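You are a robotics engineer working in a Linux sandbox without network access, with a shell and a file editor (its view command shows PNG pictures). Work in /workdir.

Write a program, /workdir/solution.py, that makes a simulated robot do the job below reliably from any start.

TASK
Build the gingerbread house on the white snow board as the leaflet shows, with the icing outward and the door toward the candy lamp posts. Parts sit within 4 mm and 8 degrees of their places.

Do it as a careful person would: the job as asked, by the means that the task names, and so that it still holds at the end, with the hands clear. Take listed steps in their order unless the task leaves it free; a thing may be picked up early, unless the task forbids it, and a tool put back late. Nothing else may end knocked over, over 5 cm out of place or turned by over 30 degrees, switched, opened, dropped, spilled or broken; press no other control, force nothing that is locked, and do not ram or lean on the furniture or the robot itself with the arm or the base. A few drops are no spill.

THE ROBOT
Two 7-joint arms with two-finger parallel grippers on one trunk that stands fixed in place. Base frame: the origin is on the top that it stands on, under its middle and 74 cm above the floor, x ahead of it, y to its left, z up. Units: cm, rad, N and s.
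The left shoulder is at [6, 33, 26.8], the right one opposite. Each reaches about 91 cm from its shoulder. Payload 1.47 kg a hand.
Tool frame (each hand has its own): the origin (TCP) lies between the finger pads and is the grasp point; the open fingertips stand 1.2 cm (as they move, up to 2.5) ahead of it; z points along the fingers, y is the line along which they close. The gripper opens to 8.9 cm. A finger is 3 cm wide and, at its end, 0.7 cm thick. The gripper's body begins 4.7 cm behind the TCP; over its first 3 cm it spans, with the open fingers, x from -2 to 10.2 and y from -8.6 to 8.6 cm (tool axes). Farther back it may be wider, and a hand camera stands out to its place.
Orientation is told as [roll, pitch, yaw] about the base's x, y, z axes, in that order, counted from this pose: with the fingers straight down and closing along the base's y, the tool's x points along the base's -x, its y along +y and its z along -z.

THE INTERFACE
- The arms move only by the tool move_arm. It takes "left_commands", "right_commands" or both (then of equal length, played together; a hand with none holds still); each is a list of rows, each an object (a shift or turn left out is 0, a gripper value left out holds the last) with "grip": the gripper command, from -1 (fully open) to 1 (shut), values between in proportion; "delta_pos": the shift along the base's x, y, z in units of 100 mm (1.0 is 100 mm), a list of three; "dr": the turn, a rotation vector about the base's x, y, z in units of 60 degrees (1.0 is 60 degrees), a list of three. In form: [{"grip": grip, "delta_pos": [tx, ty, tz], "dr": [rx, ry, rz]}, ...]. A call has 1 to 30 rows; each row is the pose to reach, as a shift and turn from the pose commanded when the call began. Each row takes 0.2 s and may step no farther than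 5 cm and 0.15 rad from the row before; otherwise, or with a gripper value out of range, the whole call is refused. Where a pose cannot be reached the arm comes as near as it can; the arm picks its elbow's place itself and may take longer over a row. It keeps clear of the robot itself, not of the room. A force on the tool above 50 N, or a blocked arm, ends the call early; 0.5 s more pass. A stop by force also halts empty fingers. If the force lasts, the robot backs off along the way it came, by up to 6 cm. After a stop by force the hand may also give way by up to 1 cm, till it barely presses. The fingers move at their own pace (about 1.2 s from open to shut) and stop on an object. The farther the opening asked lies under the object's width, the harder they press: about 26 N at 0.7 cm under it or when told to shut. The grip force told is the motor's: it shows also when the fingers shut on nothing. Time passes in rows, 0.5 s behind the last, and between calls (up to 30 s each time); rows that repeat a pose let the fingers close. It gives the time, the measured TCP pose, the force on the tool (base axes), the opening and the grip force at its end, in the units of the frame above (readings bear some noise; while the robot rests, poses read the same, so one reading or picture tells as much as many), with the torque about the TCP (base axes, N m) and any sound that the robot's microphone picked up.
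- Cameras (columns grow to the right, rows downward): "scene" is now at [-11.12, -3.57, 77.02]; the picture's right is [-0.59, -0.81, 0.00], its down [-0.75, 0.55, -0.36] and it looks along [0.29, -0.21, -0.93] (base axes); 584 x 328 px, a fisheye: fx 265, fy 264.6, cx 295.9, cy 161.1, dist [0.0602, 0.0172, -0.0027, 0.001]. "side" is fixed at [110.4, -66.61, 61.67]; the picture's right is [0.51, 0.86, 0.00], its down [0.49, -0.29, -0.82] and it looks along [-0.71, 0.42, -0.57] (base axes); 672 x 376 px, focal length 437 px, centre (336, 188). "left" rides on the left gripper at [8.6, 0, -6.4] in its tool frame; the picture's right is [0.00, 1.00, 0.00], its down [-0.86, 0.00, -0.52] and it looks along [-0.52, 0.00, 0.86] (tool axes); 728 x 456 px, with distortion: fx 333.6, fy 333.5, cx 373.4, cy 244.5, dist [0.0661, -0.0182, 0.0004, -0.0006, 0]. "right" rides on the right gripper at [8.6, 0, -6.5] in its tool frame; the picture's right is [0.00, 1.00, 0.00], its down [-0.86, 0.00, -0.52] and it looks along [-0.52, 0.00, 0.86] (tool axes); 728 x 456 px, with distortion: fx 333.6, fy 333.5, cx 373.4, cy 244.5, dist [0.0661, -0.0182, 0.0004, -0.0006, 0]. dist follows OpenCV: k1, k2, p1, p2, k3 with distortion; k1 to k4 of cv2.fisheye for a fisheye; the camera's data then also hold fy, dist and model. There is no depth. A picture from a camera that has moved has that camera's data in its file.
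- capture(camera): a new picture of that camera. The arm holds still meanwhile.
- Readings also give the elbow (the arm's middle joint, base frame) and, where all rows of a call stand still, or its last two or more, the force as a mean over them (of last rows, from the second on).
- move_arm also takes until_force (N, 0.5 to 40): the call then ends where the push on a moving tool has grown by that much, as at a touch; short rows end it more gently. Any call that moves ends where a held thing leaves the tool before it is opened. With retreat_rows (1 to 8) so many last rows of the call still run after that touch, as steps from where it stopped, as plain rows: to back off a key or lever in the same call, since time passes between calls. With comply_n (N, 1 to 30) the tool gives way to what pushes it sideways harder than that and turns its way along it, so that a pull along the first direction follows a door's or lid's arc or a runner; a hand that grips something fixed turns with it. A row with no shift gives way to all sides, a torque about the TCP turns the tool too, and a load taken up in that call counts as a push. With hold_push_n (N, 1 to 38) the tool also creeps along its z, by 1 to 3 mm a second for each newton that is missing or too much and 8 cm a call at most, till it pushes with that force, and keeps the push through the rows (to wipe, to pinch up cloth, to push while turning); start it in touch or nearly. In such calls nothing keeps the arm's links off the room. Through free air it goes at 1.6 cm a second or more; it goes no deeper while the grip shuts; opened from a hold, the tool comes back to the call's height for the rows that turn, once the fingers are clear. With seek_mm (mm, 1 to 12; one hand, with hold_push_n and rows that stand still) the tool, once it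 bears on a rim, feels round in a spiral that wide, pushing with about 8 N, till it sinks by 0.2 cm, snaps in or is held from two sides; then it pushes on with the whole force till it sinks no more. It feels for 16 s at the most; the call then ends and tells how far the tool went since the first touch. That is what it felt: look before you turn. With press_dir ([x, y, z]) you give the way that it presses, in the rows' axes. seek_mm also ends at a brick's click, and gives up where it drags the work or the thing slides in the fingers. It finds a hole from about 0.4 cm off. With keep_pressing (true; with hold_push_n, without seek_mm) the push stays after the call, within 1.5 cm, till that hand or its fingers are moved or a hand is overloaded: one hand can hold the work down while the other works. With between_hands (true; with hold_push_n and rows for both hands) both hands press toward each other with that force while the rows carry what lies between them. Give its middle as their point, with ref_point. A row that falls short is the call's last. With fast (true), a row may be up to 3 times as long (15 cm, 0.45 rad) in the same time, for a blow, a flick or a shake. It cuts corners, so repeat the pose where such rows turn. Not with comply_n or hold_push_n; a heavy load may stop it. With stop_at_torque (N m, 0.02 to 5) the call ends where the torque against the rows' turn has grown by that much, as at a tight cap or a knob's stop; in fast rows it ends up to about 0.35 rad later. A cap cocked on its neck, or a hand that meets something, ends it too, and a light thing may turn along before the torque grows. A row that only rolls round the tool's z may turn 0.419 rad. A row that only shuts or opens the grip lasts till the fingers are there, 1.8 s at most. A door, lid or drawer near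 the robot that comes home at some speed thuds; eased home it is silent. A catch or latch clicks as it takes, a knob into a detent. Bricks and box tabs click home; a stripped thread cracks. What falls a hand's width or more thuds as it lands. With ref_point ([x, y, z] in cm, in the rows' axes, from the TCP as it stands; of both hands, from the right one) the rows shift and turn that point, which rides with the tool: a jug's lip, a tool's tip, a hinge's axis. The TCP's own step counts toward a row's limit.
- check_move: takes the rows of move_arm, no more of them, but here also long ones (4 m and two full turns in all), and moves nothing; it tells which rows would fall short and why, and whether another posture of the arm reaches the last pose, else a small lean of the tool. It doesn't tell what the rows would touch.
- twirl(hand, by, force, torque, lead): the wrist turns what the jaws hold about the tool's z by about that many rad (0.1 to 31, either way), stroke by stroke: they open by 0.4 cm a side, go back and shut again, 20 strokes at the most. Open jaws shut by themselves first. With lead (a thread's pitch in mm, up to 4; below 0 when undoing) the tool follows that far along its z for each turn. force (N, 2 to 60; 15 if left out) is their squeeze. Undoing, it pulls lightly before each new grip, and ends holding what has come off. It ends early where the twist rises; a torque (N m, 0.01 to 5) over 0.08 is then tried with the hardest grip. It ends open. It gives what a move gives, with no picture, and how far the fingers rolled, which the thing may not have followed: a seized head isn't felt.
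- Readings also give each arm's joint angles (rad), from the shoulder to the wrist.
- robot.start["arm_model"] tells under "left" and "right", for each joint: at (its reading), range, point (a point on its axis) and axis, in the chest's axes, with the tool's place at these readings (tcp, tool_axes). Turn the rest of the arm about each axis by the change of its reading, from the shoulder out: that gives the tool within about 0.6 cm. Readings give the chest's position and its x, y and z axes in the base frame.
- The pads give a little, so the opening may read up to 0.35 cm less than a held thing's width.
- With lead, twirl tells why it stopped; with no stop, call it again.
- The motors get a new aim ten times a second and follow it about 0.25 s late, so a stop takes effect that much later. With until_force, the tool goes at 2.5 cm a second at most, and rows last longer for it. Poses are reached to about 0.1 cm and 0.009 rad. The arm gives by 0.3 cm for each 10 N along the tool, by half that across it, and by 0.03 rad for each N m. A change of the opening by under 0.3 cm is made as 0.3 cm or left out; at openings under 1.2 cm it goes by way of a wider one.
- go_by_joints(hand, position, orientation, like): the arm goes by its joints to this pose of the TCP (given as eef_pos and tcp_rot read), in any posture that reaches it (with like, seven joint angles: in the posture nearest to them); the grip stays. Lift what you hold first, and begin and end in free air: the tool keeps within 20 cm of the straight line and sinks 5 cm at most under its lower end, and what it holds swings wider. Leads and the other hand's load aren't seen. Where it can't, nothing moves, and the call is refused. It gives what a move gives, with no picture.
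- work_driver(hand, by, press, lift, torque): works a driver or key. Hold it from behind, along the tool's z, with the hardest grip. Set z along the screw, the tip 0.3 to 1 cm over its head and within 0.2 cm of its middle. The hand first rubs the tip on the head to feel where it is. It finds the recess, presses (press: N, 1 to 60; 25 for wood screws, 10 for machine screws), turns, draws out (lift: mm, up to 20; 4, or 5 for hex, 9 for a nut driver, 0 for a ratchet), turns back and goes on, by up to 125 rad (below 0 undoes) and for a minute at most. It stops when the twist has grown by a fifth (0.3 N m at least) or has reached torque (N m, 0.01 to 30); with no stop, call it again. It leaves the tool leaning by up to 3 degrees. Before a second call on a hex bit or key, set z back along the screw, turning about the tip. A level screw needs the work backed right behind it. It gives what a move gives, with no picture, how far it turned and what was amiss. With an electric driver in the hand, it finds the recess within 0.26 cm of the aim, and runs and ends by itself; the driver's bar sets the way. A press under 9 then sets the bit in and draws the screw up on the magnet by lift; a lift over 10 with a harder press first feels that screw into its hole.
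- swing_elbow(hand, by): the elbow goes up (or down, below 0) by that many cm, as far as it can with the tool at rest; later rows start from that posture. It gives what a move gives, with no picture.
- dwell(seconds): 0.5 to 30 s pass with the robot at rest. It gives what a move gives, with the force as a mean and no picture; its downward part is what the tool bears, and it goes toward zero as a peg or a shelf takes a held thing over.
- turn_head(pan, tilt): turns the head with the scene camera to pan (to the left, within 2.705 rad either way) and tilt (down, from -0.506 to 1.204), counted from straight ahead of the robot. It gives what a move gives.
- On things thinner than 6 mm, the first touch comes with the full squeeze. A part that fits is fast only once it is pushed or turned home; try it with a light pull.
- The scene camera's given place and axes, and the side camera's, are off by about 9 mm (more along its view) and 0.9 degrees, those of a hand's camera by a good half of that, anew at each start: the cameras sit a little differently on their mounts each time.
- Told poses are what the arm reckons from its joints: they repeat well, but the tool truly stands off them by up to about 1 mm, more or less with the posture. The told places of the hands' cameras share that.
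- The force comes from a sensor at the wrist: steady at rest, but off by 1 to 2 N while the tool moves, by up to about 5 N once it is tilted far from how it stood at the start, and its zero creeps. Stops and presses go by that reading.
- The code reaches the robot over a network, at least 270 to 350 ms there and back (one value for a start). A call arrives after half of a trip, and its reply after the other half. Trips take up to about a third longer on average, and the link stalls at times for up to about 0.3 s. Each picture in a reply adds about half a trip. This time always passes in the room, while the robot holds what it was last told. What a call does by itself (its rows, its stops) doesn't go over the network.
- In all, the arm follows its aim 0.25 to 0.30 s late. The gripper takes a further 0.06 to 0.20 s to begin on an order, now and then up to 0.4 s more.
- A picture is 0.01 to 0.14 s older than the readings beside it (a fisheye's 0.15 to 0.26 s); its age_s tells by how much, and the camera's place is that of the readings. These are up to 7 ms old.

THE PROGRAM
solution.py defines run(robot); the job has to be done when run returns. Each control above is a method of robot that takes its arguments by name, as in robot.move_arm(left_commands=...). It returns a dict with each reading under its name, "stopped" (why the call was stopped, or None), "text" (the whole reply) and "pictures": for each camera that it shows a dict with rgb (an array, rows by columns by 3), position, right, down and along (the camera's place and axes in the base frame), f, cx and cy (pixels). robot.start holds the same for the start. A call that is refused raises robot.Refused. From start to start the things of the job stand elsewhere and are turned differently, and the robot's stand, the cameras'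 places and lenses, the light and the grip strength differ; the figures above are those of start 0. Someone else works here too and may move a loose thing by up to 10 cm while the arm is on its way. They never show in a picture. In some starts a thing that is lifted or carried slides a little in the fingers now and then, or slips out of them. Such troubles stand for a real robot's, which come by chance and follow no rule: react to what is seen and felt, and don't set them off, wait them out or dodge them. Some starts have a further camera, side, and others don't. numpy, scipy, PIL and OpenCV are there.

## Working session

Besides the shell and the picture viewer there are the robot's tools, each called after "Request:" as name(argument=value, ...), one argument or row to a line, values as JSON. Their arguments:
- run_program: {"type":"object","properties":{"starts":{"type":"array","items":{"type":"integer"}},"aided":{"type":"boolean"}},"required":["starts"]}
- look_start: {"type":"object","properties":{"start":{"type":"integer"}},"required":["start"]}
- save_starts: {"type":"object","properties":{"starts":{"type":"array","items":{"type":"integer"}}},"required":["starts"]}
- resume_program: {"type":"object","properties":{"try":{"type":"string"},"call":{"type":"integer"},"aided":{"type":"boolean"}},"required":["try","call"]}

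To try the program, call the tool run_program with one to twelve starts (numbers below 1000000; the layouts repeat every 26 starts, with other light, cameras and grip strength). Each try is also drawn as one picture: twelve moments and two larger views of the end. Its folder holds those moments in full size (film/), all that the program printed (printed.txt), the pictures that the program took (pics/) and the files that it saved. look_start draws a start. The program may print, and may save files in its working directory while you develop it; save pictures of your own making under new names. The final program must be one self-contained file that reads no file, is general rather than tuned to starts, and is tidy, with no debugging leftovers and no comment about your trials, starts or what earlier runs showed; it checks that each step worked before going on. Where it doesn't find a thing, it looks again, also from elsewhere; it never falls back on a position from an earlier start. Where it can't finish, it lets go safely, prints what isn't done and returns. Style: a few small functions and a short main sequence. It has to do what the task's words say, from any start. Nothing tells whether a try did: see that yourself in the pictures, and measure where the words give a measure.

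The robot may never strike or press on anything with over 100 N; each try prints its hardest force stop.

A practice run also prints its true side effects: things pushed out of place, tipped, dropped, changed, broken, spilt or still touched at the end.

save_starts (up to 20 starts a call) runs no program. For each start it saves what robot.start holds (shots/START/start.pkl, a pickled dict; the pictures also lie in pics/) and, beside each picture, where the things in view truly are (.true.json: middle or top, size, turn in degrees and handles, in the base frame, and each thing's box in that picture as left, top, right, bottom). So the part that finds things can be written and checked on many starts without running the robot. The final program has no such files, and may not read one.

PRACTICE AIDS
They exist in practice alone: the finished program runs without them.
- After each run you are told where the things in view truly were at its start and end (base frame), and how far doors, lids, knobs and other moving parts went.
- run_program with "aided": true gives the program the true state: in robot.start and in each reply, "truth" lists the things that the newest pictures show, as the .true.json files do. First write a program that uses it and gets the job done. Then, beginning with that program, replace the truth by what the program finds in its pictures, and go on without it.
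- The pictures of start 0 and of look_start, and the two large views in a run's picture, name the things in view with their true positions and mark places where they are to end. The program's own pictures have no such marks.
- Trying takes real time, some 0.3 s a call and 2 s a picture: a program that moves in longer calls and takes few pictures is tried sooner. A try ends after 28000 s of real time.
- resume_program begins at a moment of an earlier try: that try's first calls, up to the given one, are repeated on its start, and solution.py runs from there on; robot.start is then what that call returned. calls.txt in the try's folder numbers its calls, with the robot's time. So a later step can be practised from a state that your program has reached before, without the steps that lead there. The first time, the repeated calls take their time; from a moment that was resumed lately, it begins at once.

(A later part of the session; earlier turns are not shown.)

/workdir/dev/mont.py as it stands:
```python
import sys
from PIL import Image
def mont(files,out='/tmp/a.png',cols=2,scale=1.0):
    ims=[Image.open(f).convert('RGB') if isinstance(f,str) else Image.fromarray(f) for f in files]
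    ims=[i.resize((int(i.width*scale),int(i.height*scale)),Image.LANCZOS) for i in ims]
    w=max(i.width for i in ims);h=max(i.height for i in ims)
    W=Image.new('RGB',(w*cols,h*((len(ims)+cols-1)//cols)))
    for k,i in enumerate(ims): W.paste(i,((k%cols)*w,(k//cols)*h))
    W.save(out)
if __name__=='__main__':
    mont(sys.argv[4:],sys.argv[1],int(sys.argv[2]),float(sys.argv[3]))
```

```bash
cd /workdir/dev && cat src/f_plan.py src/g_site.py
```

```text
# ---------------------------------------------------------------- the job

def grips(height, yaws, *ways):
    """Tool poses in a part's frame, each with its drawback; a way is (pitch, shift, sink, drawback)."""
    return [(move(z=height) @ pointing(yaw, pitch) @ move(-shift, 0, sink - TIP), drawback)
            for yaw in yaws for pitch, shift, sink, drawback in ways]


def both_ways(*ways):
    return [(s * pitch, s * shift, *rest) for pitch, shift, *rest in ways for s in (1, -1)]


# How a kind of part is handled.
#   grips, opening, thickness, squeeze: where it is taken, and the fingers' width before, on and under it
#   spins, axes: the turns that leave it the same, and the axes that have to agree with its place
#   entries, high, low: it comes down from high to low over its place in one of these attitudes
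#   rest: it is let go this far over its place
#   least: so much of its outline shows where it is found
Kind = namedtuple("Kind", "grips opening thickness squeeze spins axes entries high low rest least",
                  defaults=((0, 180), (1, 2), [np.eye(4)], 4.5, 1.8, -.15, .3))
GABLE_KIND = Kind(grips(7.7, (0, 180), (20, -.4, 1.8, 0), (10, -.4, 1.6, 1), (0, 0, 1.2, 2), (-15, 0, .5, 3)),
                  2.2, .69, .2, spins=[0], entries=[move(y=-.4)])
KINDS = {
    WINDOW_GABLE: GABLE_KIND,
    DOOR_GABLE: GABLE_KIND,
    SIDE_WALL: Kind(grips(5, (0, 180), (12, 0, 2.4, 0), (0, 0, 2.4, .5), (0, 0, .8, 2), *both_ways((8, 1.2, .8, 3))),
                    2.2, .69, .2, spins=[0], entries=[turn(z=22), turn(z=-22)], high=10),
    FIR: Kind(grips(5, (0, 180), (15, 0, 2.2, 0), (0, 0, 2.2, .5), (0, 0, 1, 2), *both_ways((20, .5, .8, 3))),
              2.2, .69, .2, least=.18),
    ROOF: Kind(grips(1.4, range(0, 360, 45), (0, 0, .58, 0), *both_ways((12, .8, .44, .5), (24, .8, .33, 1.5))),
               4, 2.05, 1.45, high=4, low=1.5),
    STICK: Kind(grips(0, (90, 270), (0, 0, .9, 0), (0, 0, .45, 2),
                      *both_ways((15, .8, .75, .2), (25, .8, .68, .5), (15, .8, .28, 2.5))),
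                2.6, 1.2, .7, axes=[1], rest=1., least=.25),
    LAMP: Kind(grips(4.6, range(0, 360, 15), (0, 0, 2.2, 0), (0, 0, 1, 1), (0, 0, .5, 2),
                     *both_ways(*[(pitch, shift, sink, drawback) for pitch in (15, 30, 45, 58)
                                  for shift, sink, drawback in ((0, 2, 0), (0, 1, 1), (0, .5, 2), (-.7, .4, 3))])),
               3, 1.6, 1.07, spins=range(0, 360, 30), axes=[2], low=1.6, least=.22),
}

# The leaflet's steps, with each part's place on the board.
Step = namedtuple("Step", "name shape place")
STEPS = [
    Step("window gable", WINDOW_GABLE, move(0, 7.93, 1.2) @ turn(z=180)),
    Step("door gable", DOOR_GABLE, move(0, -2.93, 1.2)),
    Step("right wall", SIDE_WALL, move(5.14, 2.5, 1.2) @ turn(z=90)),
    Step("left wall", SIDE_WALL, move(-5.14, 2.5, 1.2) @ turn(z=-90)),
    Step("left roof", ROOF, move(0, 2.5, 12.48) @ turn(y=-40) @ move(-4.5)),
    Step("right roof", ROOF, move(0, 2.5, 12.48) @ turn(y=40) @ move(4.5)),
    Step("ridge stick", STICK, move(0, 2.5, 12.85)),
    Step("right lamp post", LAMP, move(*SOCKETS[0], 1.2)),
    Step("left lamp post", LAMP, move(*SOCKETS[1], 1.2)),
    Step("fir", FIR, move(*SLOT, 1.2)),
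]


def misfit(part, place):
    """How far the part is from a place, where 1 stands for 4 mm or 8 degrees."""
    kind = KINDS[part.shape]
    cosine = max((inv(place @ turn(z=spin)) @ part.pose).diagonal()[list(kind.axes)].min() for spin in kind.spins)
    return max(norm(part.middle() - apply(place, part.shape.middle)) / .4, np.degrees(np.arccos(min(1, cosine))) / 8)


def standoff(pose, height=0.):
    """The tool drawn back from a grip, and raised."""
    return up(pose @ move(z=-3), height)


def strain(pose):
    """How awkward it is for the arm to grip or let go at this pose (inf if it can't)."""
    lean, _, twist = attitude(pose)
    spare = min(spare_reach(pose), spare_reach(up(pose, 4)))
    if norm(lean) > 62 or abs(twist - 180) > 155 or spare < .2:
        return np.inf
    return (norm(lean) / 35) ** 2 + ((twist - 180) / 170) ** 4 + 1 / (spare + .3)


def crowding(poses, opening, things):
    """How little room the hand has at these poses (inf if too little)."""
    total = 0
    for pose in poses:
        gaps = np.array([Thing(gripper(opening), pose).gap(thing) for thing in things])
        if gaps.min() < .4:
            return np.inf
        total += np.maximum(0, 1.4 - gaps).sum()
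    return total


def plan(arm, part, place, others):
    """The best grip on the part, with the spin and entry for its place; None if there is none."""
    kind = KINDS[part.shape]

    @functools.cache
    def crowding_at_pick(n):
        pose = part.pose @ kind.grips[n][0]
        return crowding([pose @ move(z=-.4), standoff(pose), standoff(pose, 5)], kind.opening, [part, *others])

    queue = [(cost + strain(place @ turn(z=spin) @ grip) + strain(up(place, kind.low) @ turn(z=spin) @ entry @ grip),
              False, n, spin, k)
             for n, (grip, drawback) in enumerate(kind.grips) if (cost := drawback + 2 * strain(part.pose @ grip)) < np.inf
             for spin in kind.spins for k, entry in enumerate(kind.entries)]
    heapq.heapify(queue)
    while queue and queue[0][0] < np.inf:
        cost, judged, n, spin, k = heapq.heappop(queue)
        grip, target = kind.grips[n][0], place @ turn(z=spin)
        pick, put = part.pose @ grip, up(target, max(kind.rest, 0)) @ grip
        entry = up(target, kind.low) @ kind.entries[k] @ grip
        if judged:
            if arm.can_follow(standoff(pick, 5), pick, up(pick, 4), up(entry, 2), put):
                return grip, turn(z=spin), kind.entries[k]
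        elif crowding_at_pick(n) < np.inf:
            cost += crowding([put @ move(z=-.4), entry, standoff(put, 3)], kind.opening, others)
            heapq.heappush(queue, (cost + crowding_at_pick(n), True, n, spin, k))
    return None


# ---------------------------------------------------------------- keeping track of the things

SURVEY = [  # the point looked at, the camera's distance, yaw and pitch
    ((70, -13, 0), 40, 70, -10), ((50, -19, 0), 30, 100, -10), ((24, -18, 0), 36, 130, 0),
    ((18, -21, 0), 36, 200, -15), ((50, -19, 0), 30, 190, -15), ((42, -21, 0), 32, 260, -10),
    ((70, -15, 0), 38, 290, -15)]
FINDING_ORDER = [SIDE_WALL, SIDE_WALL, DOOR_GABLE, WINDOW_GABLE, FIR, ROOF, ROOF, STICK, LAMP, LAMP]
IN_HAND, STEADY = (.15, .1, .8, 1, 2, 1), (.15, .15, 0, 0, 0, .5)


def viewpoint(point, distance, yaw, pitch):
    """The tool pose from which the hand camera looks at the point."""
    return move(*point) @ pointing(yaw, pitch) @ move(.52 * distance - 8.6, 0, 6.5 - .854 * distance)


def settle_roll(part):
    """Turns a round part's pose about its own axis so that one of its other axes lies level."""
    x, y, z = part.pose[2, :3]
    if part.shape is STICK:
        part.pose = part.pose @ turn(y=np.degrees(np.arctan2(x, z)))
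    elif part.shape is LAMP:
        part.pose = part.pose @ turn(z=np.degrees(np.arctan2(y, x)))


class Site:
    """Where the things are, as far as the pictures have shown."""

    def __init__(self):
        self.board, self.rack, self.tray = Thing(BOARD), Thing(RACK), Thing(TRAY)
        self.parts = [Thing(shape) for shape in FINDING_ORDER]
        self.fixtures, self.mount, self.held = [Thing(FIXTURES, np.eye(4))], np.eye(4), None

    def known(self, but=None):
        return [t for t in (self.board, self.rack, self.tray, *self.parts) if t.pose is not None and t is not but]

    def obstacles(self, but=None):
        return self.fixtures + self.known(but)

    def track(self, thing, views, spread=None, **options):
        """Refits a thing where it was, unless it is hidden; forgets it where the pictures deny it."""
        before = thing.pose
        hits, expected = fit(thing, views, self.known(thing), spread or self.spread(thing), **options)
        if expected < 25:
            thing.pose = before
        elif hits < .6 * self.least(thing) * expected:
            thing.pose = None
        return thing.pose is not None

    def spread(self, thing):
        return LEVEL if thing not in self.parts else LOOSE if thing.shape in (ROOF, STICK, LAMP) else UPRIGHT

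    def least(self, thing):
        return KINDS[thing.shape].least if thing in self.parts else .6 if thing is self.board else .2

    def seeds(self, part, views):
        seeds = [self.board.pose @ step.place for step in STEPS if step.shape is part.shape]
        if part.shape in (ROOF, STICK, LAMP):
            seeds += loose_seeds(part.shape, views, self.known())
        elif self.rack.pose is not None:
            seeds += [self.rack.pose @ move(0, y, 1) @ turn(z=flip) for y in RACK_SLOTS for flip in (0, 180)]
        return seeds

    def find_board(self, views):
        """Finds the board, and with it how the camera sits on the hand and where the leaflet stands."""
        seeds = [*flat_seeds(BOARD, views)] + [self.board.pose] * (self.board.pose is not None)
        if not best_fit(self.board, seeds, views, self.known(self.board), LEVEL, reaches=(20, 12)):
            return False
        if not self.track(self.board, views, reaches=(16, 10, 6, 3, 3), mount_spread=(1,) * 6):
            return False
        self.mount = inv(views[0].told) @ views[0].pose
        for outline in patches(views, WHITE, .6) if len(self.fixtures) == 1 else ():
            away = outline.mean(0) - self.board.pose[:2, 3]
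            if norm(away) > 18 and norm(outline.mean(0) - SHOULDER[:2]) > 25:
                corners = [(*corner + z * .5 * unit(away), z) for corner in outline for z in (0, 27)]
                self.fixtures.append(Thing(Shape((ANY, np.array(corners))), np.eye(4)))
        return True

    def search(self, views):
        """Refits what is known and looks for what isn't."""
        for thing in self.known(self.held):
            if thing is not self.board:
                self.track(thing, views)
        for stand in self.rack, self.tray:
            if stand.pose is None:
                best_fit(stand, [*flat_seeds(stand.shape, views)], views, self.known(), LEVEL, .15)
        missing = [part for part in self.parts if part.pose is None]
        for part in missing:
            best_fit(part, self.seeds(part, views), views, self.known(), self.spread(part), self.least(part))
        for part in missing:
            if part.pose is not None and KINDS[part.shape].spins == [0]:
                sides = [Thing(part.shape, part.pose @ turn(z=flip)) for flip in (0, 180)]
                part.pose = max(sides, key=lambda side: icing_votes(side, views, self.known(part))).pose
                self.track(part, views)

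    def misfit(self, step):
        """How far the step's place is from being filled."""
        return min((misfit(part, self.board.pose @ step.place) for part in self.parts
                    if part.shape is step.shape and part.pose is not None and self.board.pose is not None),
                   default=np.inf)

    def spare_parts(self, step):
        """The parts that may go to the step's place, the nearest first."""
        def owner(part):
            misfits = {s.name: misfit(part, self.board.pose @ s.place) for s in STEPS if s.shape is part.shape}
            return min(misfits, key=misfits.get) if min(misfits.values()) < 4 else step.name

        parts = [part for part in self.parts if part.shape is step.shape and part.pose is not None]
        return sorted((part for part in parts if owner(part) == step.name),
                      key=lambda part: norm(part.middle() - (self.board.pose @ step.place)[:3, 3]))
```

```bash
cd /workdir/dev && cat src/h_build.py; cat wrap.py rp.py ed.py build.sh
```

```text
# ---------------------------------------------------------------- building

class Builder:
    """Looks, picks and puts; grip is the tool's pose in the frame of the held part."""

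    def __init__(self, robot):
        self.robot, self.arm, self.site = robot, Arm(robot), Site()
        self.grip = self.origin = None
        self.rounds = itertools.cycle((0, -35, 30))

    def look(self):
        if self.site.held:
            self.site.held.pose = self.arm.pose @ inv(self.grip)
        hand = Thing(gripper(round(self.arm.width, 1), with_camera=False), self.arm.pose)
        return View(self.robot.capture(camera="right")["pictures"]["right"], hand, self.site.mount)

    def room(self, pose):
        """The least gap that the hand and its load would have at this pose."""
        moving = [Thing(gripper(round(self.arm.width, 1)), pose)]
        if self.site.held:
            moving.append(Thing(self.site.held.shape, pose @ inv(self.grip)))
        return min(a.gap(b) for a in moving for b in self.site.obstacles(self.site.held))

    def travel(self, goal):
        """Goes up, across at the lowest level that is clear, and down to the goal."""
        for level in np.arange(min(self.arm.aim[2, 3], goal[2, 3]), 42, 2):
            across = [reachable(up(pose, max(0, level - pose[2, 3]))) for pose in (self.arm.aim, goal)]
            if all(self.room(pose) > 2 for pose in across + path(across, 2.5, 12)):
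                break
        self.arm.glide(across[0], *across, across[1], goal, step=3. if self.site.held else 4.)

    def go_home(self):
        self.travel(HOME)
        if abs(self.arm.joints[2]) > .3:
            self.arm.unwind()

    def look_from(self, *place):
        pose = reachable(viewpoint(*place))
        while self.room(pose) < 2 and pose[2, 3] < 40:
            pose = reachable(up(pose, 2))
        self.travel(pose)
        return self.look()

    def survey(self):
        """Looks over the whole table, and again from other sides while something is missing."""
        views = []
        if not self.site.held:
            self.arm.open_to(8.9)
        for shift in itertools.islice(self.rounds, 3):
            views += [self.look_from(point, distance, np.clip(yaw + shift, 60, 300), pitch)
                      for point, distance, yaw, pitch in SURVEY]
            if self.site.find_board(views):
                self.site.search(views)
                if all(part.pose is not None for part in self.site.parts):
                    break
        self.go_home()

    def inspect(self):
        """Measures the board and all that is on it from three sides."""
        self.arm.open_to(8.9)
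        board = self.site.board
        views = [self.look_from(apply(board.pose, (0, 0, 5)), 26, yaw, 0) for yaw in (240, 150, 65)]
        near = [part for part in self.site.known(board) if norm(part.middle()[:2] - board.pose[:2, 3]) < 13]
        if not all([self.site.track(thing, views) for thing in (board, *near)]):
            raise Setback("a part isn't where it was put")
        self.go_home()

    def pick(self, part, grip):
        """Takes the part with this grip and lifts it clear."""
        kind, views = KINDS[part.shape], []
        self.arm.open_to(kind.opening)
        self.travel(standoff(part.pose @ grip, 5))
        for height, step in (0, .5), (None, .2):
            views.append(self.look())
            planned = part.pose
            if not self.site.track(part, views) or misfit(part, planned) > 3:
                raise Setback("a part has moved")
            pose = part.pose @ grip
            if self.arm.feel(pose if height is None else standoff(pose), step) > .4:
                self.withdraw()
                raise Setback("the fingers met something")
        self.arm.open_to(kind.squeeze)
        if abs(self.arm.width - kind.thickness) > .4 or self.arm.squeeze < 3:
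            self.let_go(kind)
            raise Setback("the fingers missed the part")
        self.site.held, self.grip, self.origin = part, inv(part.pose) @ self.arm.pose, part.pose
        self.arm.glide(up(self.arm.aim, 3), step=.5)

    def regard_load(self):
        """Measures how the part lies in the fingers, and the board beneath it; False if the part doesn't show."""
        part, view = self.site.held, self.look()
        if abs(self.arm.width - KINDS[part.shape].thickness) > .4:
            raise Setback("the part has slipped out")
        pivot = move(*self.arm.pose[:3, 3]) @ turn(z=np.degrees(np.arctan2(*self.arm.pose[1::-1, 1])) - 90)
        seeds = [up(part.pose, -slid) for slid in (0, .5, 1, 1.6, 2.3)]
        shows = best_fit(part, seeds, [view], self.site.known(part), IN_HAND, .15, pivot=pivot)
        if shows:
            self.grip = inv(part.pose) @ self.arm.pose
        part.pose = self.arm.pose @ inv(self.grip)
        if not self.site.track(self.site.board, [view], STEADY):
            raise Setback("the board has moved")
        return shows

    def put(self, place, entry):
        """Lowers the held part into its place on the board, and tries again while it doesn't go in."""
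        part = self.site.held
        kind = KINDS[part.shape]

        def over(height, attitude=np.eye(4)):
            return up(self.site.board.pose, height) @ place @ attitude @ self.grip

        self.travel(reachable(over(kind.high, entry)))
        self.regard_load()
        for shift in (0, 0, .2, -.2, .35, -.35):
            if self.arm.feel(over(kind.low, entry), .4) > .4:
                self.arm.glide(reachable(over(kind.high, entry)), step=1)
                self.regard_load()
                continue
            self.arm.feel(over(kind.low), .3)
            self.regard_load()
            aside = move(*shift * unit(self.arm.pose[:2, 0]))
            self.arm.feel(aside @ over(kind.low - .1))
            self.arm.feel(aside @ over(kind.rest))
            self.regard_load()
            if misfit(part, up(self.site.board.pose, max(kind.rest, 0)) @ place) < 1:
                self.let_go(kind)
                part.pose = self.site.board.pose @ place
                return
            self.arm.glide(up(self.arm.aim, over(kind.low)[2, 3] - self.arm.aim[2, 3]), step=.5)
        raise Setback("the part doesn't go into its place")

    def let_go(self, kind):
        self.arm.open_to(kind.opening)
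        self.site.held = None
        self.withdraw()

    def withdraw(self):
        self.arm.glide(standoff(self.arm.aim), reachable(standoff(self.arm.aim, 5)), step=1.)

    def put_back(self):
        """Sets a held part down where it was taken."""
        part = self.site.held
        if part and self.arm.width > KINDS[part.shape].thickness - .4:
            self.travel(reachable(up(self.origin, 4) @ self.grip))
            self.arm.feel(up(self.origin, -.15) @ self.grip)
            part.pose = self.arm.pose @ inv(self.grip)
            self.let_go(KINDS[part.shape])
        elif part:
            self.site.held = part.pose = None

    def do(self, step):
        """Brings a part to the step's place and measures the result."""
        for part in self.site.spare_parts(step):
            settle_roll(part)
            if choice := plan(self.arm, part, self.site.board.pose @ step.place, self.site.obstacles(part)):
                grip, spin, entry = choice
                self.pick(part, grip)
                self.put(step.place @ spin, entry)
                self.inspect()
                return
        raise Setback("no part for it is within reach")


def next_step(site, tries):
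    """The first step that isn't done; the demand on a part eases with the tries that it took."""
    return next((step for step in STEPS if site.misfit(step) > (.75 if tries[step.name] < 3 else 1)), None)


def run(robot):
    builder, tries, unsure = Builder(robot), Counter(), True
    builder.arm.get_ready()
    while (step := next_step(builder.site, tries)) and tries[step.name] < 6:
        try:
            if unsure:
                builder.put_back()
                builder.survey()
                unsure = False
            else:
                tries[step.name] += 1
                builder.do(step)
        except (Setback, robot.Refused) as setback:
            print(f"{step.name}: {setback}")
            tries[step.name] += unsure
            unsure = True
    builder.put_back()
    builder.go_home()
    undone = [step.name for step in STEPS if builder.site.misfit(step) > 1]
    print("Not done: " + ", ".join(undone) if undone else "The house is built.")


# ================================================================ development wrapper (not part of the final file)
import sys as _sys, pickle as _pickle, time as _time, traceback as _tb
_NAMES={WINDOW_GABLE:'window',DOOR_GABLE:'door',SIDE_WALL:'side',FIR:'fir',ROOF:'roof',STICK:'stick',LAMP:'lamp',BOARD:'board',RACK:'rack',TRAY:'tray'}
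_KEY={'window':'window gable','door':'door gable','side':'side wall','fir':'fir','roof':'gingerbread roof','stick':'ridge stick','lamp':'lamp post','board':'snow','rack':'gingerbread rack','tray':'roof board'}
_S={'calls':[],'truth':[],'depth':0,'b':None,'t':0}
def _f(a,n=2): return '('+' '.join(f'{v:.{n}f}' for v in np.ravel(a))+')'
def _log(*a): _S['out'].write(f"[{len(_S['calls'])} {_S['t']:.0f}s] "+' '.join(map(str,a))+'\n'); _S['out'].flush()
def _err(t):
    if t.pose is None: return 'None'
    n=_NAMES[t.shape]; c=[x for x in _S['truth'] if _KEY[n] in x['name'] and (n=='tray' or 'roof board' not in x['name'])]
    tilt=np.degrees(np.arccos(np.clip(t.pose[2,2],-1,1))); s=f"at{_f(t.middle(),1)} tilt {tilt:.0f}"
    if c:
        x=min(c,key=lambda x:norm(x['centre']-t.middle())); s+=f" ERR{_f(t.middle()-x['centre'],1)} ttilt {x['tilt']}"
    return s
class _Proxy:
    def __init__(s,r): s._r=r; s.start=r.start; s.Refused=r.Refused
    def __getattr__(s,name):
        def call(**k):
            try: r=getattr(s._r,name)(**k)
            except s.Refused as e:
                _S['calls'].append((name,k,str(e))); _log('REFUSED',name,e); raise
            d=dict(r); d['pictures']={c:{a:b for a,b in p.items() if a!='rgb'} for c,p in r.get('pictures',{}).items()}
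            _S['calls'].append((name,k,d)); _S['t']=r.get('t',_S['t'])
            if name=='capture': _S['truth']=r.get('truth',[])
            if name=='check_move' and 'short' in r['text']: _log('check:',r['text'][:260].replace('\n',' '))
            if r.get('stopped'): _log('stop:',r['stopped'][:90],'F',r.get('right_contact_force'))
            return r
        return call
def _hook(owner,name,after):
    f=getattr(owner,name) if not isinstance(owner,dict) else owner[name]
    def g(*a,**k):
        r=f(*a,**k); after(r,*a,**k); return r
    if isinstance(owner,dict): owner[name]=g
    else: setattr(owner,name,g)
def _fit(r,t,views,*a,**k): _S['fit']=r; _S.setdefault('fits',[]).append(r)
_hook(globals(),'fit',_fit)
def _bf(r,t,*a,**k):
    _log('  best',_NAMES[t.shape],sorted(_S['fits'],key=lambda r:r[1]/4-r[0])[:3],_err(t)); _S['fits']=[]
_hook(globals(),'best_fit',_bf)
def _tr(r,s,t,*a,**k):
    _log('  track',_NAMES[t.shape],_S['fit'],_err(t)); _S['fits']=[]
_hook(Site,'track',_tr)
def _pl(r,arm,part,place,others):
    if r is None: _log('PLAN none',_NAMES[part.shape],_err(part)); return
    g=r[0]; a=attitude(part.pose@g); b=attitude(place@r[1]@g)
    _log('PLAN',_NAMES[part.shape],'drawback',[d for x,d in KINDS[part.shape].grips if x is g],'tcp',_f(g[:3,3],1),'z',_f(g[:3,2]),'pick lean/twist',_f(a[0],0),round(a[2]),'put',_f(b[0],0),round(b[2]),'cpu',round(_time.process_time()))
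_hook(globals(),'plan',_pl)
_hook(Arm,'feel',lambda r,s,*a,**k:_log('  feel left',round(r,2),'z',round(s.pose[2,3],2)) if r>.13 else None)
_hook(Arm,'open_to',lambda r,s,w:_log('  grip',w,s.width,s.squeeze) if w<2 else None)
_hook(Arm,'follow',lambda r,s,p,**k:_log('  follow failed',_f((s.pose-p[-1])[:3,3]),s.joints) if not r and not k else None)
_hook(Builder,'regard_load',lambda r,s:_log('  load grip',_f(s.grip[:3,3]),_f(s.grip[:3,2],3),'w',s.arm.width))
_hook(Builder,'inspect',lambda r,s:_log('INSPECT',[round(float(s.site.misfit(x)),2) for x in STEPS if s.site.misfit(x)<9]))
_hook(Builder,'__init__',lambda r,s,*a:_S.update(b=s))
_run=run
def run(robot):
    _S['out']=open(globals().get('_OUT','out.txt'),'w'); globals()['print']=lambda *a:(_log('PRINT',*a),_sys.stdout.write(' '.join(map(str,a))+'\n'))
    try: _run(_Proxy(robot))
    except Exception:
        _log(_tb.format_exc()); _sys.stdout.write(_tb.format_exc()[-400:])
    if '_OUT' not in globals():
        st=dict(robot.start); st['pictures']={}
        _pickle.dump((st,_S['calls']),open('calls.pkl','wb'))
# replay a recorded try offline: from rp import *; b=replay('010_start1', upto)
import glob,pickle,sys,os
from PIL import Image
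_OUT='/tmp/replay.txt'
exec(''.join(open(f).read() for f in sorted(glob.glob('/workdir/dev/src/*.py')))+open('/workdir/dev/wrap.py').read())
from mont import mont
np.set_printoptions(precision=2,suppress=True,linewidth=170)
S=_S; NAMES=_NAMES; err=_err; VIEWS={}; SNAP={}
class End(BaseException): pass
class Fake:
    class Refused(Exception): pass
    def __init__(s,d,upto):
        s.d='/workdir/runs/'+d; s.start,s.calls=pickle.load(open(s.d+'/calls.pkl','rb')); s.n=0; s.upto=upto
        pics=sorted(glob.glob(s.d+'/pics/*_right.png'))[1:]; s.pic=dict(zip([i for i,c in enumerate(s.calls) if c[0]=='capture'],pics))
    def __getattr__(s,name):
        def call(**k):
            if s.n>=min(s.upto,len(s.calls)): raise End()
            n,kk,r=s.calls[s.n]
            if n!=name: sys.stdout.write(f'diverged at {s.n} {n} {name}\n'); raise End()
            s.n+=1
            if isinstance(r,str): raise s.Refused(r)
            if n=='capture': r=dict(r); r['pictures']={'right':dict(r['pictures']['right'],rgb=np.array(Image.open(s.pic[s.n-1]).convert('RGB')))}
            return r
        return call
def _keep(r,b):
    n=len(S['calls']); VIEWS[n]=r; SNAP[n]=([Thing(t.shape,t.pose) for t in b.site.known()],S['truth'])
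    for k in sorted(VIEWS)[:-30]: del VIEWS[k]
_hook(Builder,'look',_keep)
def replay(d,upto=10**9):
    S['calls'].clear(); VIEWS.clear()
    try: run(Fake(d,upto))
    except End: pass
    globals()['print']=__builtins__['print'] if isinstance(__builtins__,dict) else __builtins__.print
    return S['b']
def overlay(v,things,only=None,scale=2,reach=3):
    im=cv2.resize((np.clip(v.rgb,0,1)*255).astype(np.uint8),None,fx=scale,fy=scale,interpolation=cv2.INTER_CUBIC)
    for t in only or things:
        e=v.edges(t,[o for o in things if o is not t])
        if not e: continue
        m=v.match(*e[1:],reach)
        for p,a,d in zip(e[1],e[2],m):
            q=(p+.5)*scale-.5; col=(255,0,255) if np.isnan(d) else (0,255,0) if abs(d)<1.5 else (0,255,255)
            cv2.circle(im,tuple(np.int32(q*16)),20,col,-1,cv2.LINE_AA,4)
    return im
def pic(d,n):
    f=Fake(d,0); return f.pic[n-1]
def show(d,ns,name,truthz=True,cols=2,out='/tmp/a.png',scale=1):
    """overlay of the pre-fit estimate (as known when the picture was taken)"""
    ims=[]
    for n in ns:
        b=replay(d,n); v=VIEWS[n]; T=SNAP[n][0]
        only=[t for t in T if NAMES[t.shape] in name]
        im=overlay(v,T,only,scale=2); ims.append(cv2.resize(im,None,fx=.5*scale,fy=.5*scale,interpolation=cv2.INTER_AREA))
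    mont(ims,out,cols)
import glob
def sub(a,b,n=1):
    hits=[f for f in sorted(glob.glob('/workdir/dev/src/*.py')) if a in open(f).read()]
    assert len(hits)==1,(len(hits),a)
    s=open(hits[0]).read(); assert n==0 or s.count(a)==n,(s.count(a),a)
    open(hits[0],'w').write(s.replace(a,b))
def between(a,z,b):
    hits=[f for f in sorted(glob.glob('/workdir/dev/src/*.py')) if a in open(f).read()]
    assert len(hits)==1,(len(hits),a)
    s=open(hits[0]).read(); i=s.index(a); j=s.index(z,i+1) if z else len(s)
    open(hits[0],'w').write(s[:i]+b+s[j:])
#!/bin/bash
cd /workdir; cat dev/src/*.py > dev/final.py
if [ "$1" = final ]; then cp dev/final.py solution.py; else cat dev/final.py dev/wrap.py > solution.py; fi
python3 -c "exec(open('/workdir/solution.py').read())" && wc -l solution.py
```

```bash
cd /workdir/runs && ls; ls 011_start0; grep -v "^\S* \S*   best\|   track" 011_start0/out.txt | cut -c1-200 | head -150
```

```text
003_start13
004_start0
005_start1
006_start1
006_start4
006_start5
006_start6
006_start7
006_start9
007_start100
007_start101
007_start102
007_start103
007_start104
007_start105
007_start106
007_start107
007_start108
007_start109
007_start110
007_start111
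008_start0
008_start115
009_start0
009_start209
009_start215
009_start216
009_start218
009_start221
009_start223
009_start226
009_start227
009_start229
010_start0
010_start1
010_start4
011_start0
011_start1
011_start4
calls.pkl
calls.txt
film
film.png
out.txt
pics
printed.txt
solution.py
[22 56s] PLAN window drawback [0] tcp (-0.6 0.0 8.2) z (0.34 0.00 -0.94) pick lean/twist (0 -20) 288 put (5 19) 147 cpu 8
[31 80s]   grip 0.2 0.61 23.4
[35 91s]   load grip (-0.74 0.03 8.90) (0.338 0.008 -0.941) w 0.61
[38 95s]   load grip (-0.82 0.03 8.52) (0.340 0.008 -0.940) w 0.61
[40 100s] stop: stopped in row 9 (right hand): the force on the tool changed by as much as was asked; the  F [-0.5, -0.3, 0.3]
[41 102s] stop: stopped in row 3 (right hand): the force on the tool changed by as much as was asked; the  F [-0.2, -0.1, 0.1]
[41 102s]   feel left 0.92 z 10.48
[42 102s]   load grip (-0.86 0.01 8.63) (0.333 0.008 -0.943) w 0.61
[46 106s]   load grip (-0.88 0.02 8.71) (0.340 0.008 -0.940) w 0.61
[48 111s] stop: stopped in row 10 (right hand): the force on the tool changed by as much as was asked; the F [-0.7, -0.4, 0.4]
[49 112s] stop: stopped in row 3 (right hand): the force on the tool changed by as much as was asked; the  F [-0.6, -0.6, 0.6]
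[49 112s]   feel left 0.84 z 10.6
[50 112s]   load grip (-0.90 0.02 8.54) (0.337 0.009 -0.942) w 0.61
[54 116s]   load grip (-0.82 0.04 8.46) (0.351 0.005 -0.936) w 0.61
[56 121s] stop: stopped in row 7 (right hand): the force on the tool changed by as much as was asked; the  F [-0.7, -0.4, 0.2]
[57 122s] stop: stopped in row 3 (right hand): the force on the tool changed by as much as was asked; the  F [-0.8, -0.5, 0.5]
[57 122s]   feel left 1.17 z 10.68
[58 122s]   load grip (-0.78 0.03 8.38) (0.356 0.004 -0.934) w 0.61
[62 127s]   load grip (-0.73 0.03 8.33) (0.348 0.002 -0.937) w 0.61
[64 131s] stop: stopped in row 9 (right hand): the force on the tool changed by as much as was asked; the  F [0.5, -0.5, 0.4]
[65 133s] stop: stopped in row 3 (right hand): the force on the tool changed by as much as was asked; the  F [0.4, -0.7, 0.6]
[65 133s]   feel left 1.01 z 10.38
[66 133s]   load grip (-0.72 0.04 9.89) (0.349 0.007 -0.937) w 0.61
[70 138s]   load grip (-0.72 0.05 10.87) (0.349 0.007 -0.937) w 0.61
[73 144s]   load grip (-0.73 0.03 11.28) (0.347 0.004 -0.938) w 0.61
[77 150s]   load grip (-0.72 0.04 11.37) (0.348 0.002 -0.937) w 0.61
[80 155s]   load grip (-0.71 0.04 13.54) (0.351 0.002 -0.937) w 0.61
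[81 158s] PRINT window gable: the part doesn't go into its place
[108 230s] PLAN window drawback [0] tcp (0.6 -0.0 8.2) z (-0.34 0.00 -0.94) pick lean/twist (0 20) 136 put (-5 -19) 314 cpu 12
[115 246s]   grip 0.2 0.58 25.5
[119 257s]   load grip (0.63 -0.02 10.65) (-0.348 -0.013 -0.937) w 0.61
[120 259s]   feel left 0.31 z 13.95
[121 260s]   feel left 0.35 z 13.94
[122 260s]   load grip (0.65 -0.03 11.45) (-0.348 -0.012 -0.938) w 0.61
[123 263s]   feel left 0.28 z 14.1
[124 265s] stop: stopped in row 6 (right hand): the force on the tool changed by as much as was asked; the  F [-0.6, 0.0, 0.4]
[125 266s] stop: stopped in row 4 (right hand): the force on the tool changed by as much as was asked; the  F [-0.7, 0.1, 0.4]
[125 266s]   feel left 1.08 z 13.58
[126 266s]   load grip (0.66 0.00 13.90) (-0.338 -0.022 -0.941) w 0.61
[130 272s]   load grip (0.66 0.02 15.13) (-0.341 -0.022 -0.940) w 0.61
[133 278s]   load grip (0.65 0.05 14.75) (-0.347 -0.025 -0.938) w 0.61
[143 303s] INSPECT [0.19]
[144 303s] PLAN door drawback [0] tcp (0.6 -0.0 8.2) z (-0.34 0.00 -0.94) pick lean/twist (0 20) 142 put (5 19) 157 cpu 13
[151 320s]   grip 0.2 0.65 24.7
[154 327s]   load grip (0.65 0.03 8.27) (-0.339 -0.010 -0.941) w 0.65
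[157 331s]   load grip (0.62 0.04 8.18) (-0.344 -0.003 -0.939) w 0.65
[159 336s] stop: stopped in row 13 (right hand): the force on the tool changed by as much as was asked; the F [-0.2, -0.3, 0.4]
[160 338s] stop: stopped in row 2 (right hand): the force on the tool changed by as much as was asked; the  F [-0.2, -0.4, 0.5]
[160 338s]   feel left 0.29 z 9.52
[161 338s]   load grip (0.59 0.01 8.93) (-0.348 -0.008 -0.937) w 0.61
[165 343s]   load grip (0.59 0.02 8.32) (-0.352 -0.002 -0.936) w 0.61
[167 349s] stop: stopped in row 13 (right hand): the force on the tool changed by as much as was asked; the F [-0.4, -1.1, 0.7]
[168 350s]   feel left 0.16 z 9.52
[169 350s]   load grip (0.57 -0.02 9.27) (-0.355 -0.008 -0.935) w 0.61
[173 356s]   load grip (0.61 -0.06 9.38) (-0.350 -0.020 -0.937) w 0.61
[176 361s]   load grip (0.59 -0.08 9.79) (-0.354 -0.020 -0.935) w 0.61
[180 366s]   load grip (0.60 -0.11 9.57) (-0.358 -0.021 -0.934) w 0.61
[183 372s]   load grip (0.63 -0.12 9.62) (-0.357 -0.022 -0.934) w 0.61
[194 397s] INSPECT [0.19, 0.49]
[195 397s] PLAN side drawback [0] tcp (0.0 -0.0 5.1) z (-0.21 0.00 -0.98) pick lean/twist (0 12) 146 put (-12 3) 235 cpu 15
[202 414s]   grip 0.2 0.61 24.5
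[206 424s]   load grip (0.08 -0.03 6.21) (-0.204 -0.009 -0.979) w 0.65
[209 432s]   load grip (0.08 -0.04 7.70) (-0.203 -0.008 -0.979) w 0.65
[212 438s]   load grip (0.08 -0.05 7.67) (-0.202 -0.011 -0.979) w 0.65
[223 462s] INSPECT [0.23, 0.49, 0.14]
[224 462s] PLAN side drawback [0] tcp (0.0 -0.0 5.1) z (-0.21 0.00 -0.98) pick lean/twist (0 12) 157 put (12 -3) 59 cpu 16
[231 480s]   grip 0.2 0.61 25.3
[235 488s]   load grip (0.03 -0.02 5.07) (-0.205 -0.008 -0.979) w 0.61
[239 497s]   load grip (0.03 -0.02 5.07) (-0.205 -0.008 -0.979) w 0.61
[241 502s] stop: stopped in row 13 (right hand): the force on the tool changed by as much as was asked; the F [-0.4, 0.1, 0.5]
[242 504s] stop: stopped in row 2 (right hand): the force on the tool changed by as much as was asked; the  F [-0.6, 0.3, 0.6]
[242 504s]   feel left 0.23 z 6.35
[243 504s]   load grip (0.03 -0.02 6.20) (-0.207 -0.008 -0.978) w 0.61
[247 511s]   load grip (0.02 -0.07 7.29) (-0.213 -0.014 -0.977) w 0.61
[250 518s]   load grip (0.02 -0.07 9.65) (-0.213 -0.014 -0.977) w 0.61
[254 525s]   load grip (0.02 -0.05 11.12) (-0.212 -0.014 -0.977) w 0.61
[257 532s]   load grip (0.01 -0.04 12.01) (-0.219 -0.016 -0.976) w 0.61
[261 540s]   load grip (0.01 -0.01 13.65) (-0.219 -0.012 -0.976) w 0.61
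[264 547s]   load grip (0.01 -0.01 15.26) (-0.219 -0.015 -0.976) w 0.61
[268 554s]   load grip (0.01 -0.00 16.86) (-0.218 -0.017 -0.976) w 0.61
[271 562s]   load grip (0.02 0.01 17.18) (-0.212 -0.018 -0.977) w 0.61
[275 569s]   load grip (0.03 0.03 19.48) (-0.212 -0.012 -0.977) w 0.61
[278 577s]   load grip (0.04 0.02 21.77) (-0.211 -0.018 -0.977) w 0.61
[279 580s] PRINT left wall: the part doesn't go into its place
[304 643s] PLAN door drawback [1] tcp (0.6 -0.0 8.5) z (-0.17 0.00 -0.98) pick lean/twist (6 10) 158 put (2 10) 155 cpu 20
[311 660s]   grip 0.2 0.61 24.1
[314 664s]   load grip (0.59 0.14 8.56) (-0.174 -0.002 -0.985) w 0.61
[317 669s]   load grip (0.62 0.10 9.33) (-0.171 -0.012 -0.985) w 0.61
[320 675s]   load grip (0.63 0.09 9.41) (-0.167 -0.007 -0.986) w 0.61
[330 699s] INSPECT [0.22, 0.23, 0.21]
[331 699s] PLAN side drawback [0] tcp (0.0 -0.0 5.1) z (-0.21 0.00 -0.98) pick lean/twist (-0 12) 157 put (12 -3) 59 cpu 21
[338 716s]   grip 0.2 0.61 25.4
[341 723s]   load grip (0.03 0.02 5.08) (-0.203 -0.009 -0.979) w 0.61
[345 732s]   load grip (0.03 -0.00 6.05) (-0.202 -0.010 -0.979) w 0.61
[348 738s]   load grip (0.03 -0.02 6.60) (-0.202 -0.010 -0.979) w 0.61
[352 745s]   load grip (0.02 -0.03 8.37) (-0.204 -0.012 -0.979) w 0.61
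[355 753s]   load grip (0.01 0.00 10.05) (-0.205 -0.008 -0.979) w 0.61
[359 760s]   load grip (0.02 -0.02 10.89) (-0.200 -0.019 -0.980) w 0.61
[362 767s]   load grip (0.02 0.01 13.55) (-0.206 -0.010 -0.978) w 0.61
[366 775s]   load grip (0.04 0.04 14.34) (-0.199 -0.014 -0.980) w 0.61
[369 780s]   load grip (0.03 0.04 16.00) (-0.201 -0.014 -0.980) w 0.61
[373 788s]   load grip (0.03 0.05 18.25) (-0.199 -0.012 -0.980) w 0.61
[376 796s]   load grip (0.03 0.05 19.90) (-0.201 -0.010 -0.979) w 0.61
[380 804s]   load grip (0.04 0.04 20.30) (-0.197 -0.011 -0.980) w 0.61
[383 810s]   load grip (0.04 0.03 20.84) (-0.199 -0.018 -0.980) w 0.61
[384 812s] PRINT left wall: the part doesn't go into its place
[409 875s] PLAN side drawback [0] tcp (0.0 -0.0 5.1) z (-0.21 0.00 -0.98) pick lean/twist (0 12) 157 put (12 -3) 59 cpu 25
[416 892s]   grip 0.2 0.61 25.2
[419 899s]   load grip (0.02 -0.02 7.70) (-0.207 -0.013 -0.978) w 0.61
[422 906s]   load grip (0.02 -0.04 10.34) (-0.211 -0.022 -0.977) w 0.61
[425 914s]   load grip (0.03 -0.02 10.60) (-0.208 -0.022 -0.978) w 0.61
[429 921s]   load grip (0.02 -0.02 12.05) (-0.216 -0.021 -0.976) w 0.61
[432 928s]   load grip (0.02 -0.02 12.06) (-0.217 -0.027 -0.976) w 0.61
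[443 955s] INSPECT [0.18, 1.27, 0.13, 0.5]
[444 955s] PLAN door drawback [1] tcp (0.6 -0.0 8.5) z (-0.17 0.00 -0.98) pick lean/twist (7 12) 158 put (2 10) 155 cpu 26
[451 972s]   grip 0.2 0.61 25.2
[454 977s]   load grip (0.64 -0.08 10.61) (-0.167 -0.018 -0.986) w 0.61
[457 980s]   load grip (0.58 -0.09 11.15) (-0.180 -0.020 -0.983) w 0.61
[460 986s]   load grip (0.54 -0.10 10.95) (-0.189 -0.022 -0.982) w 0.61
[470 1009s] INSPECT [0.17, 0.69, 0.12, 0.53]
[471 1009s] PLAN roof drawback [0.5] tcp (0.3 -0.3 3.6) z (0.15 -0.15 -0.98) pick lean/twist (8 -9) 214 put (1 -32) 271 cpu 27
[479 1028s]   grip 1.45 1.91 15.8
[483 1037s]   load grip (0.35 -0.24 3.49) (0.163 -0.155 -0.974) w 1.91
[486 1041s]   load grip (0.28 -0.23 3.62) (0.180 -0.163 -0.970) w 1.91
[488 1046s] stop: stopped in row 11 (right hand): the force on the tool changed by as much as was asked; the F [0.8, 0.0, 0.6]
[489 1048s] stop: stopped in row 3 (right hand): the force on the tool changed by as much as was asked; the  F [0.7, 0.0, 1.8]
[489 1048s]   feel left 0.27 z 12.28
[490 1048s]   load grip (0.23 -0.27 3.83) (0.195 -0.164 -0.967) w 1.91
[500 1072s] INSPECT [0.37, 0.27, 0.2, 0.57, 0.62]
[501 1072s] PLAN roof drawback [0.5] tcp (0.3 -0.3 3.6) z (0.15 -0.15 -0.98) pick lean/twist (9 -8) 205 put (-1 32) 111 cpu 29
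[509 1090s]   grip 1.45 1.4 0.1
[511 1095s] PRINT right roof: the fingers missed the part
[531 1140s] PLAN roof drawback [0.5] tcp (0.4 -0.0 3.6) z (0.21 -0.00 -0.98) pick lean/twist (12 0) 260 put (7 27) 156 cpu 32
[539 1160s]   grip 1.45 1.91 15.5
[542 1168s]   load grip (0.38 0.09 3.65) (0.214 -0.001 -0.977) w 1.91
[545 1172s]   load grip (0.37 0.11 3.70) (0.211 0.002 -0.978) w 1.91
[547 1176s] stop: stopped in row 11 (right hand): the force on the tool changed by as much as was asked; the F [-1.5, -0.1, 1.1]
[548 1178s] stop: stopped in row 3 (right hand): the force on the tool changed by as much as was asked; the  F [-1.5, -0.1, 1.2]
[548 1178s]   feel left 0.35 z 12.37
[549 1178s]   load grip (0.51 0.12 3.65) (0.196 0.006 -0.981) w 1.91
[559 1202s] INSPECT [0.49, 0.19, 0.17, 0.62, 0.6, 0.75]
[560 1202s] PLAN stick drawback [0] tcp (-0.0 -0.0 1.6) z (0.00 0.00 -1.00) pick lean/twist (0 1) 174 put (-0 0) 237 cpu 33
[567 1219s]   grip 0.7 1.08 13.1
[570 1226s]   load grip (-0.01 0.03 1.69) (0.001 -0.005 -1.000) w 1.08
[573 1230s]   load grip (0.02 -0.08 1.82) (0.002 -0.009 -1.000) w 1.08
[576 1234s]   load grip (-0.01 -0.10 1.90) (0.000 -0.014 -1.000) w 1.08
[586 1256s] INSPECT [0.38, 0.19, 0.15, 0.58, 0.55, 0.7, 0.58]
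[586 1256s] PLAN none lamp at(34.7 -24.6 0.7) tilt 85 ERR(-0.0 0.0 -0.0) ttilt 86
[587 1256s] PLAN lamp drawback [1] tcp (-0.4 -0.1 6.0) z (0.25 0.07 -0.97) pick lean/twist (1 15) 178 put (15 0) 94 cpu 37
[594 1276s]   grip 1.07 1.55 14.9
```

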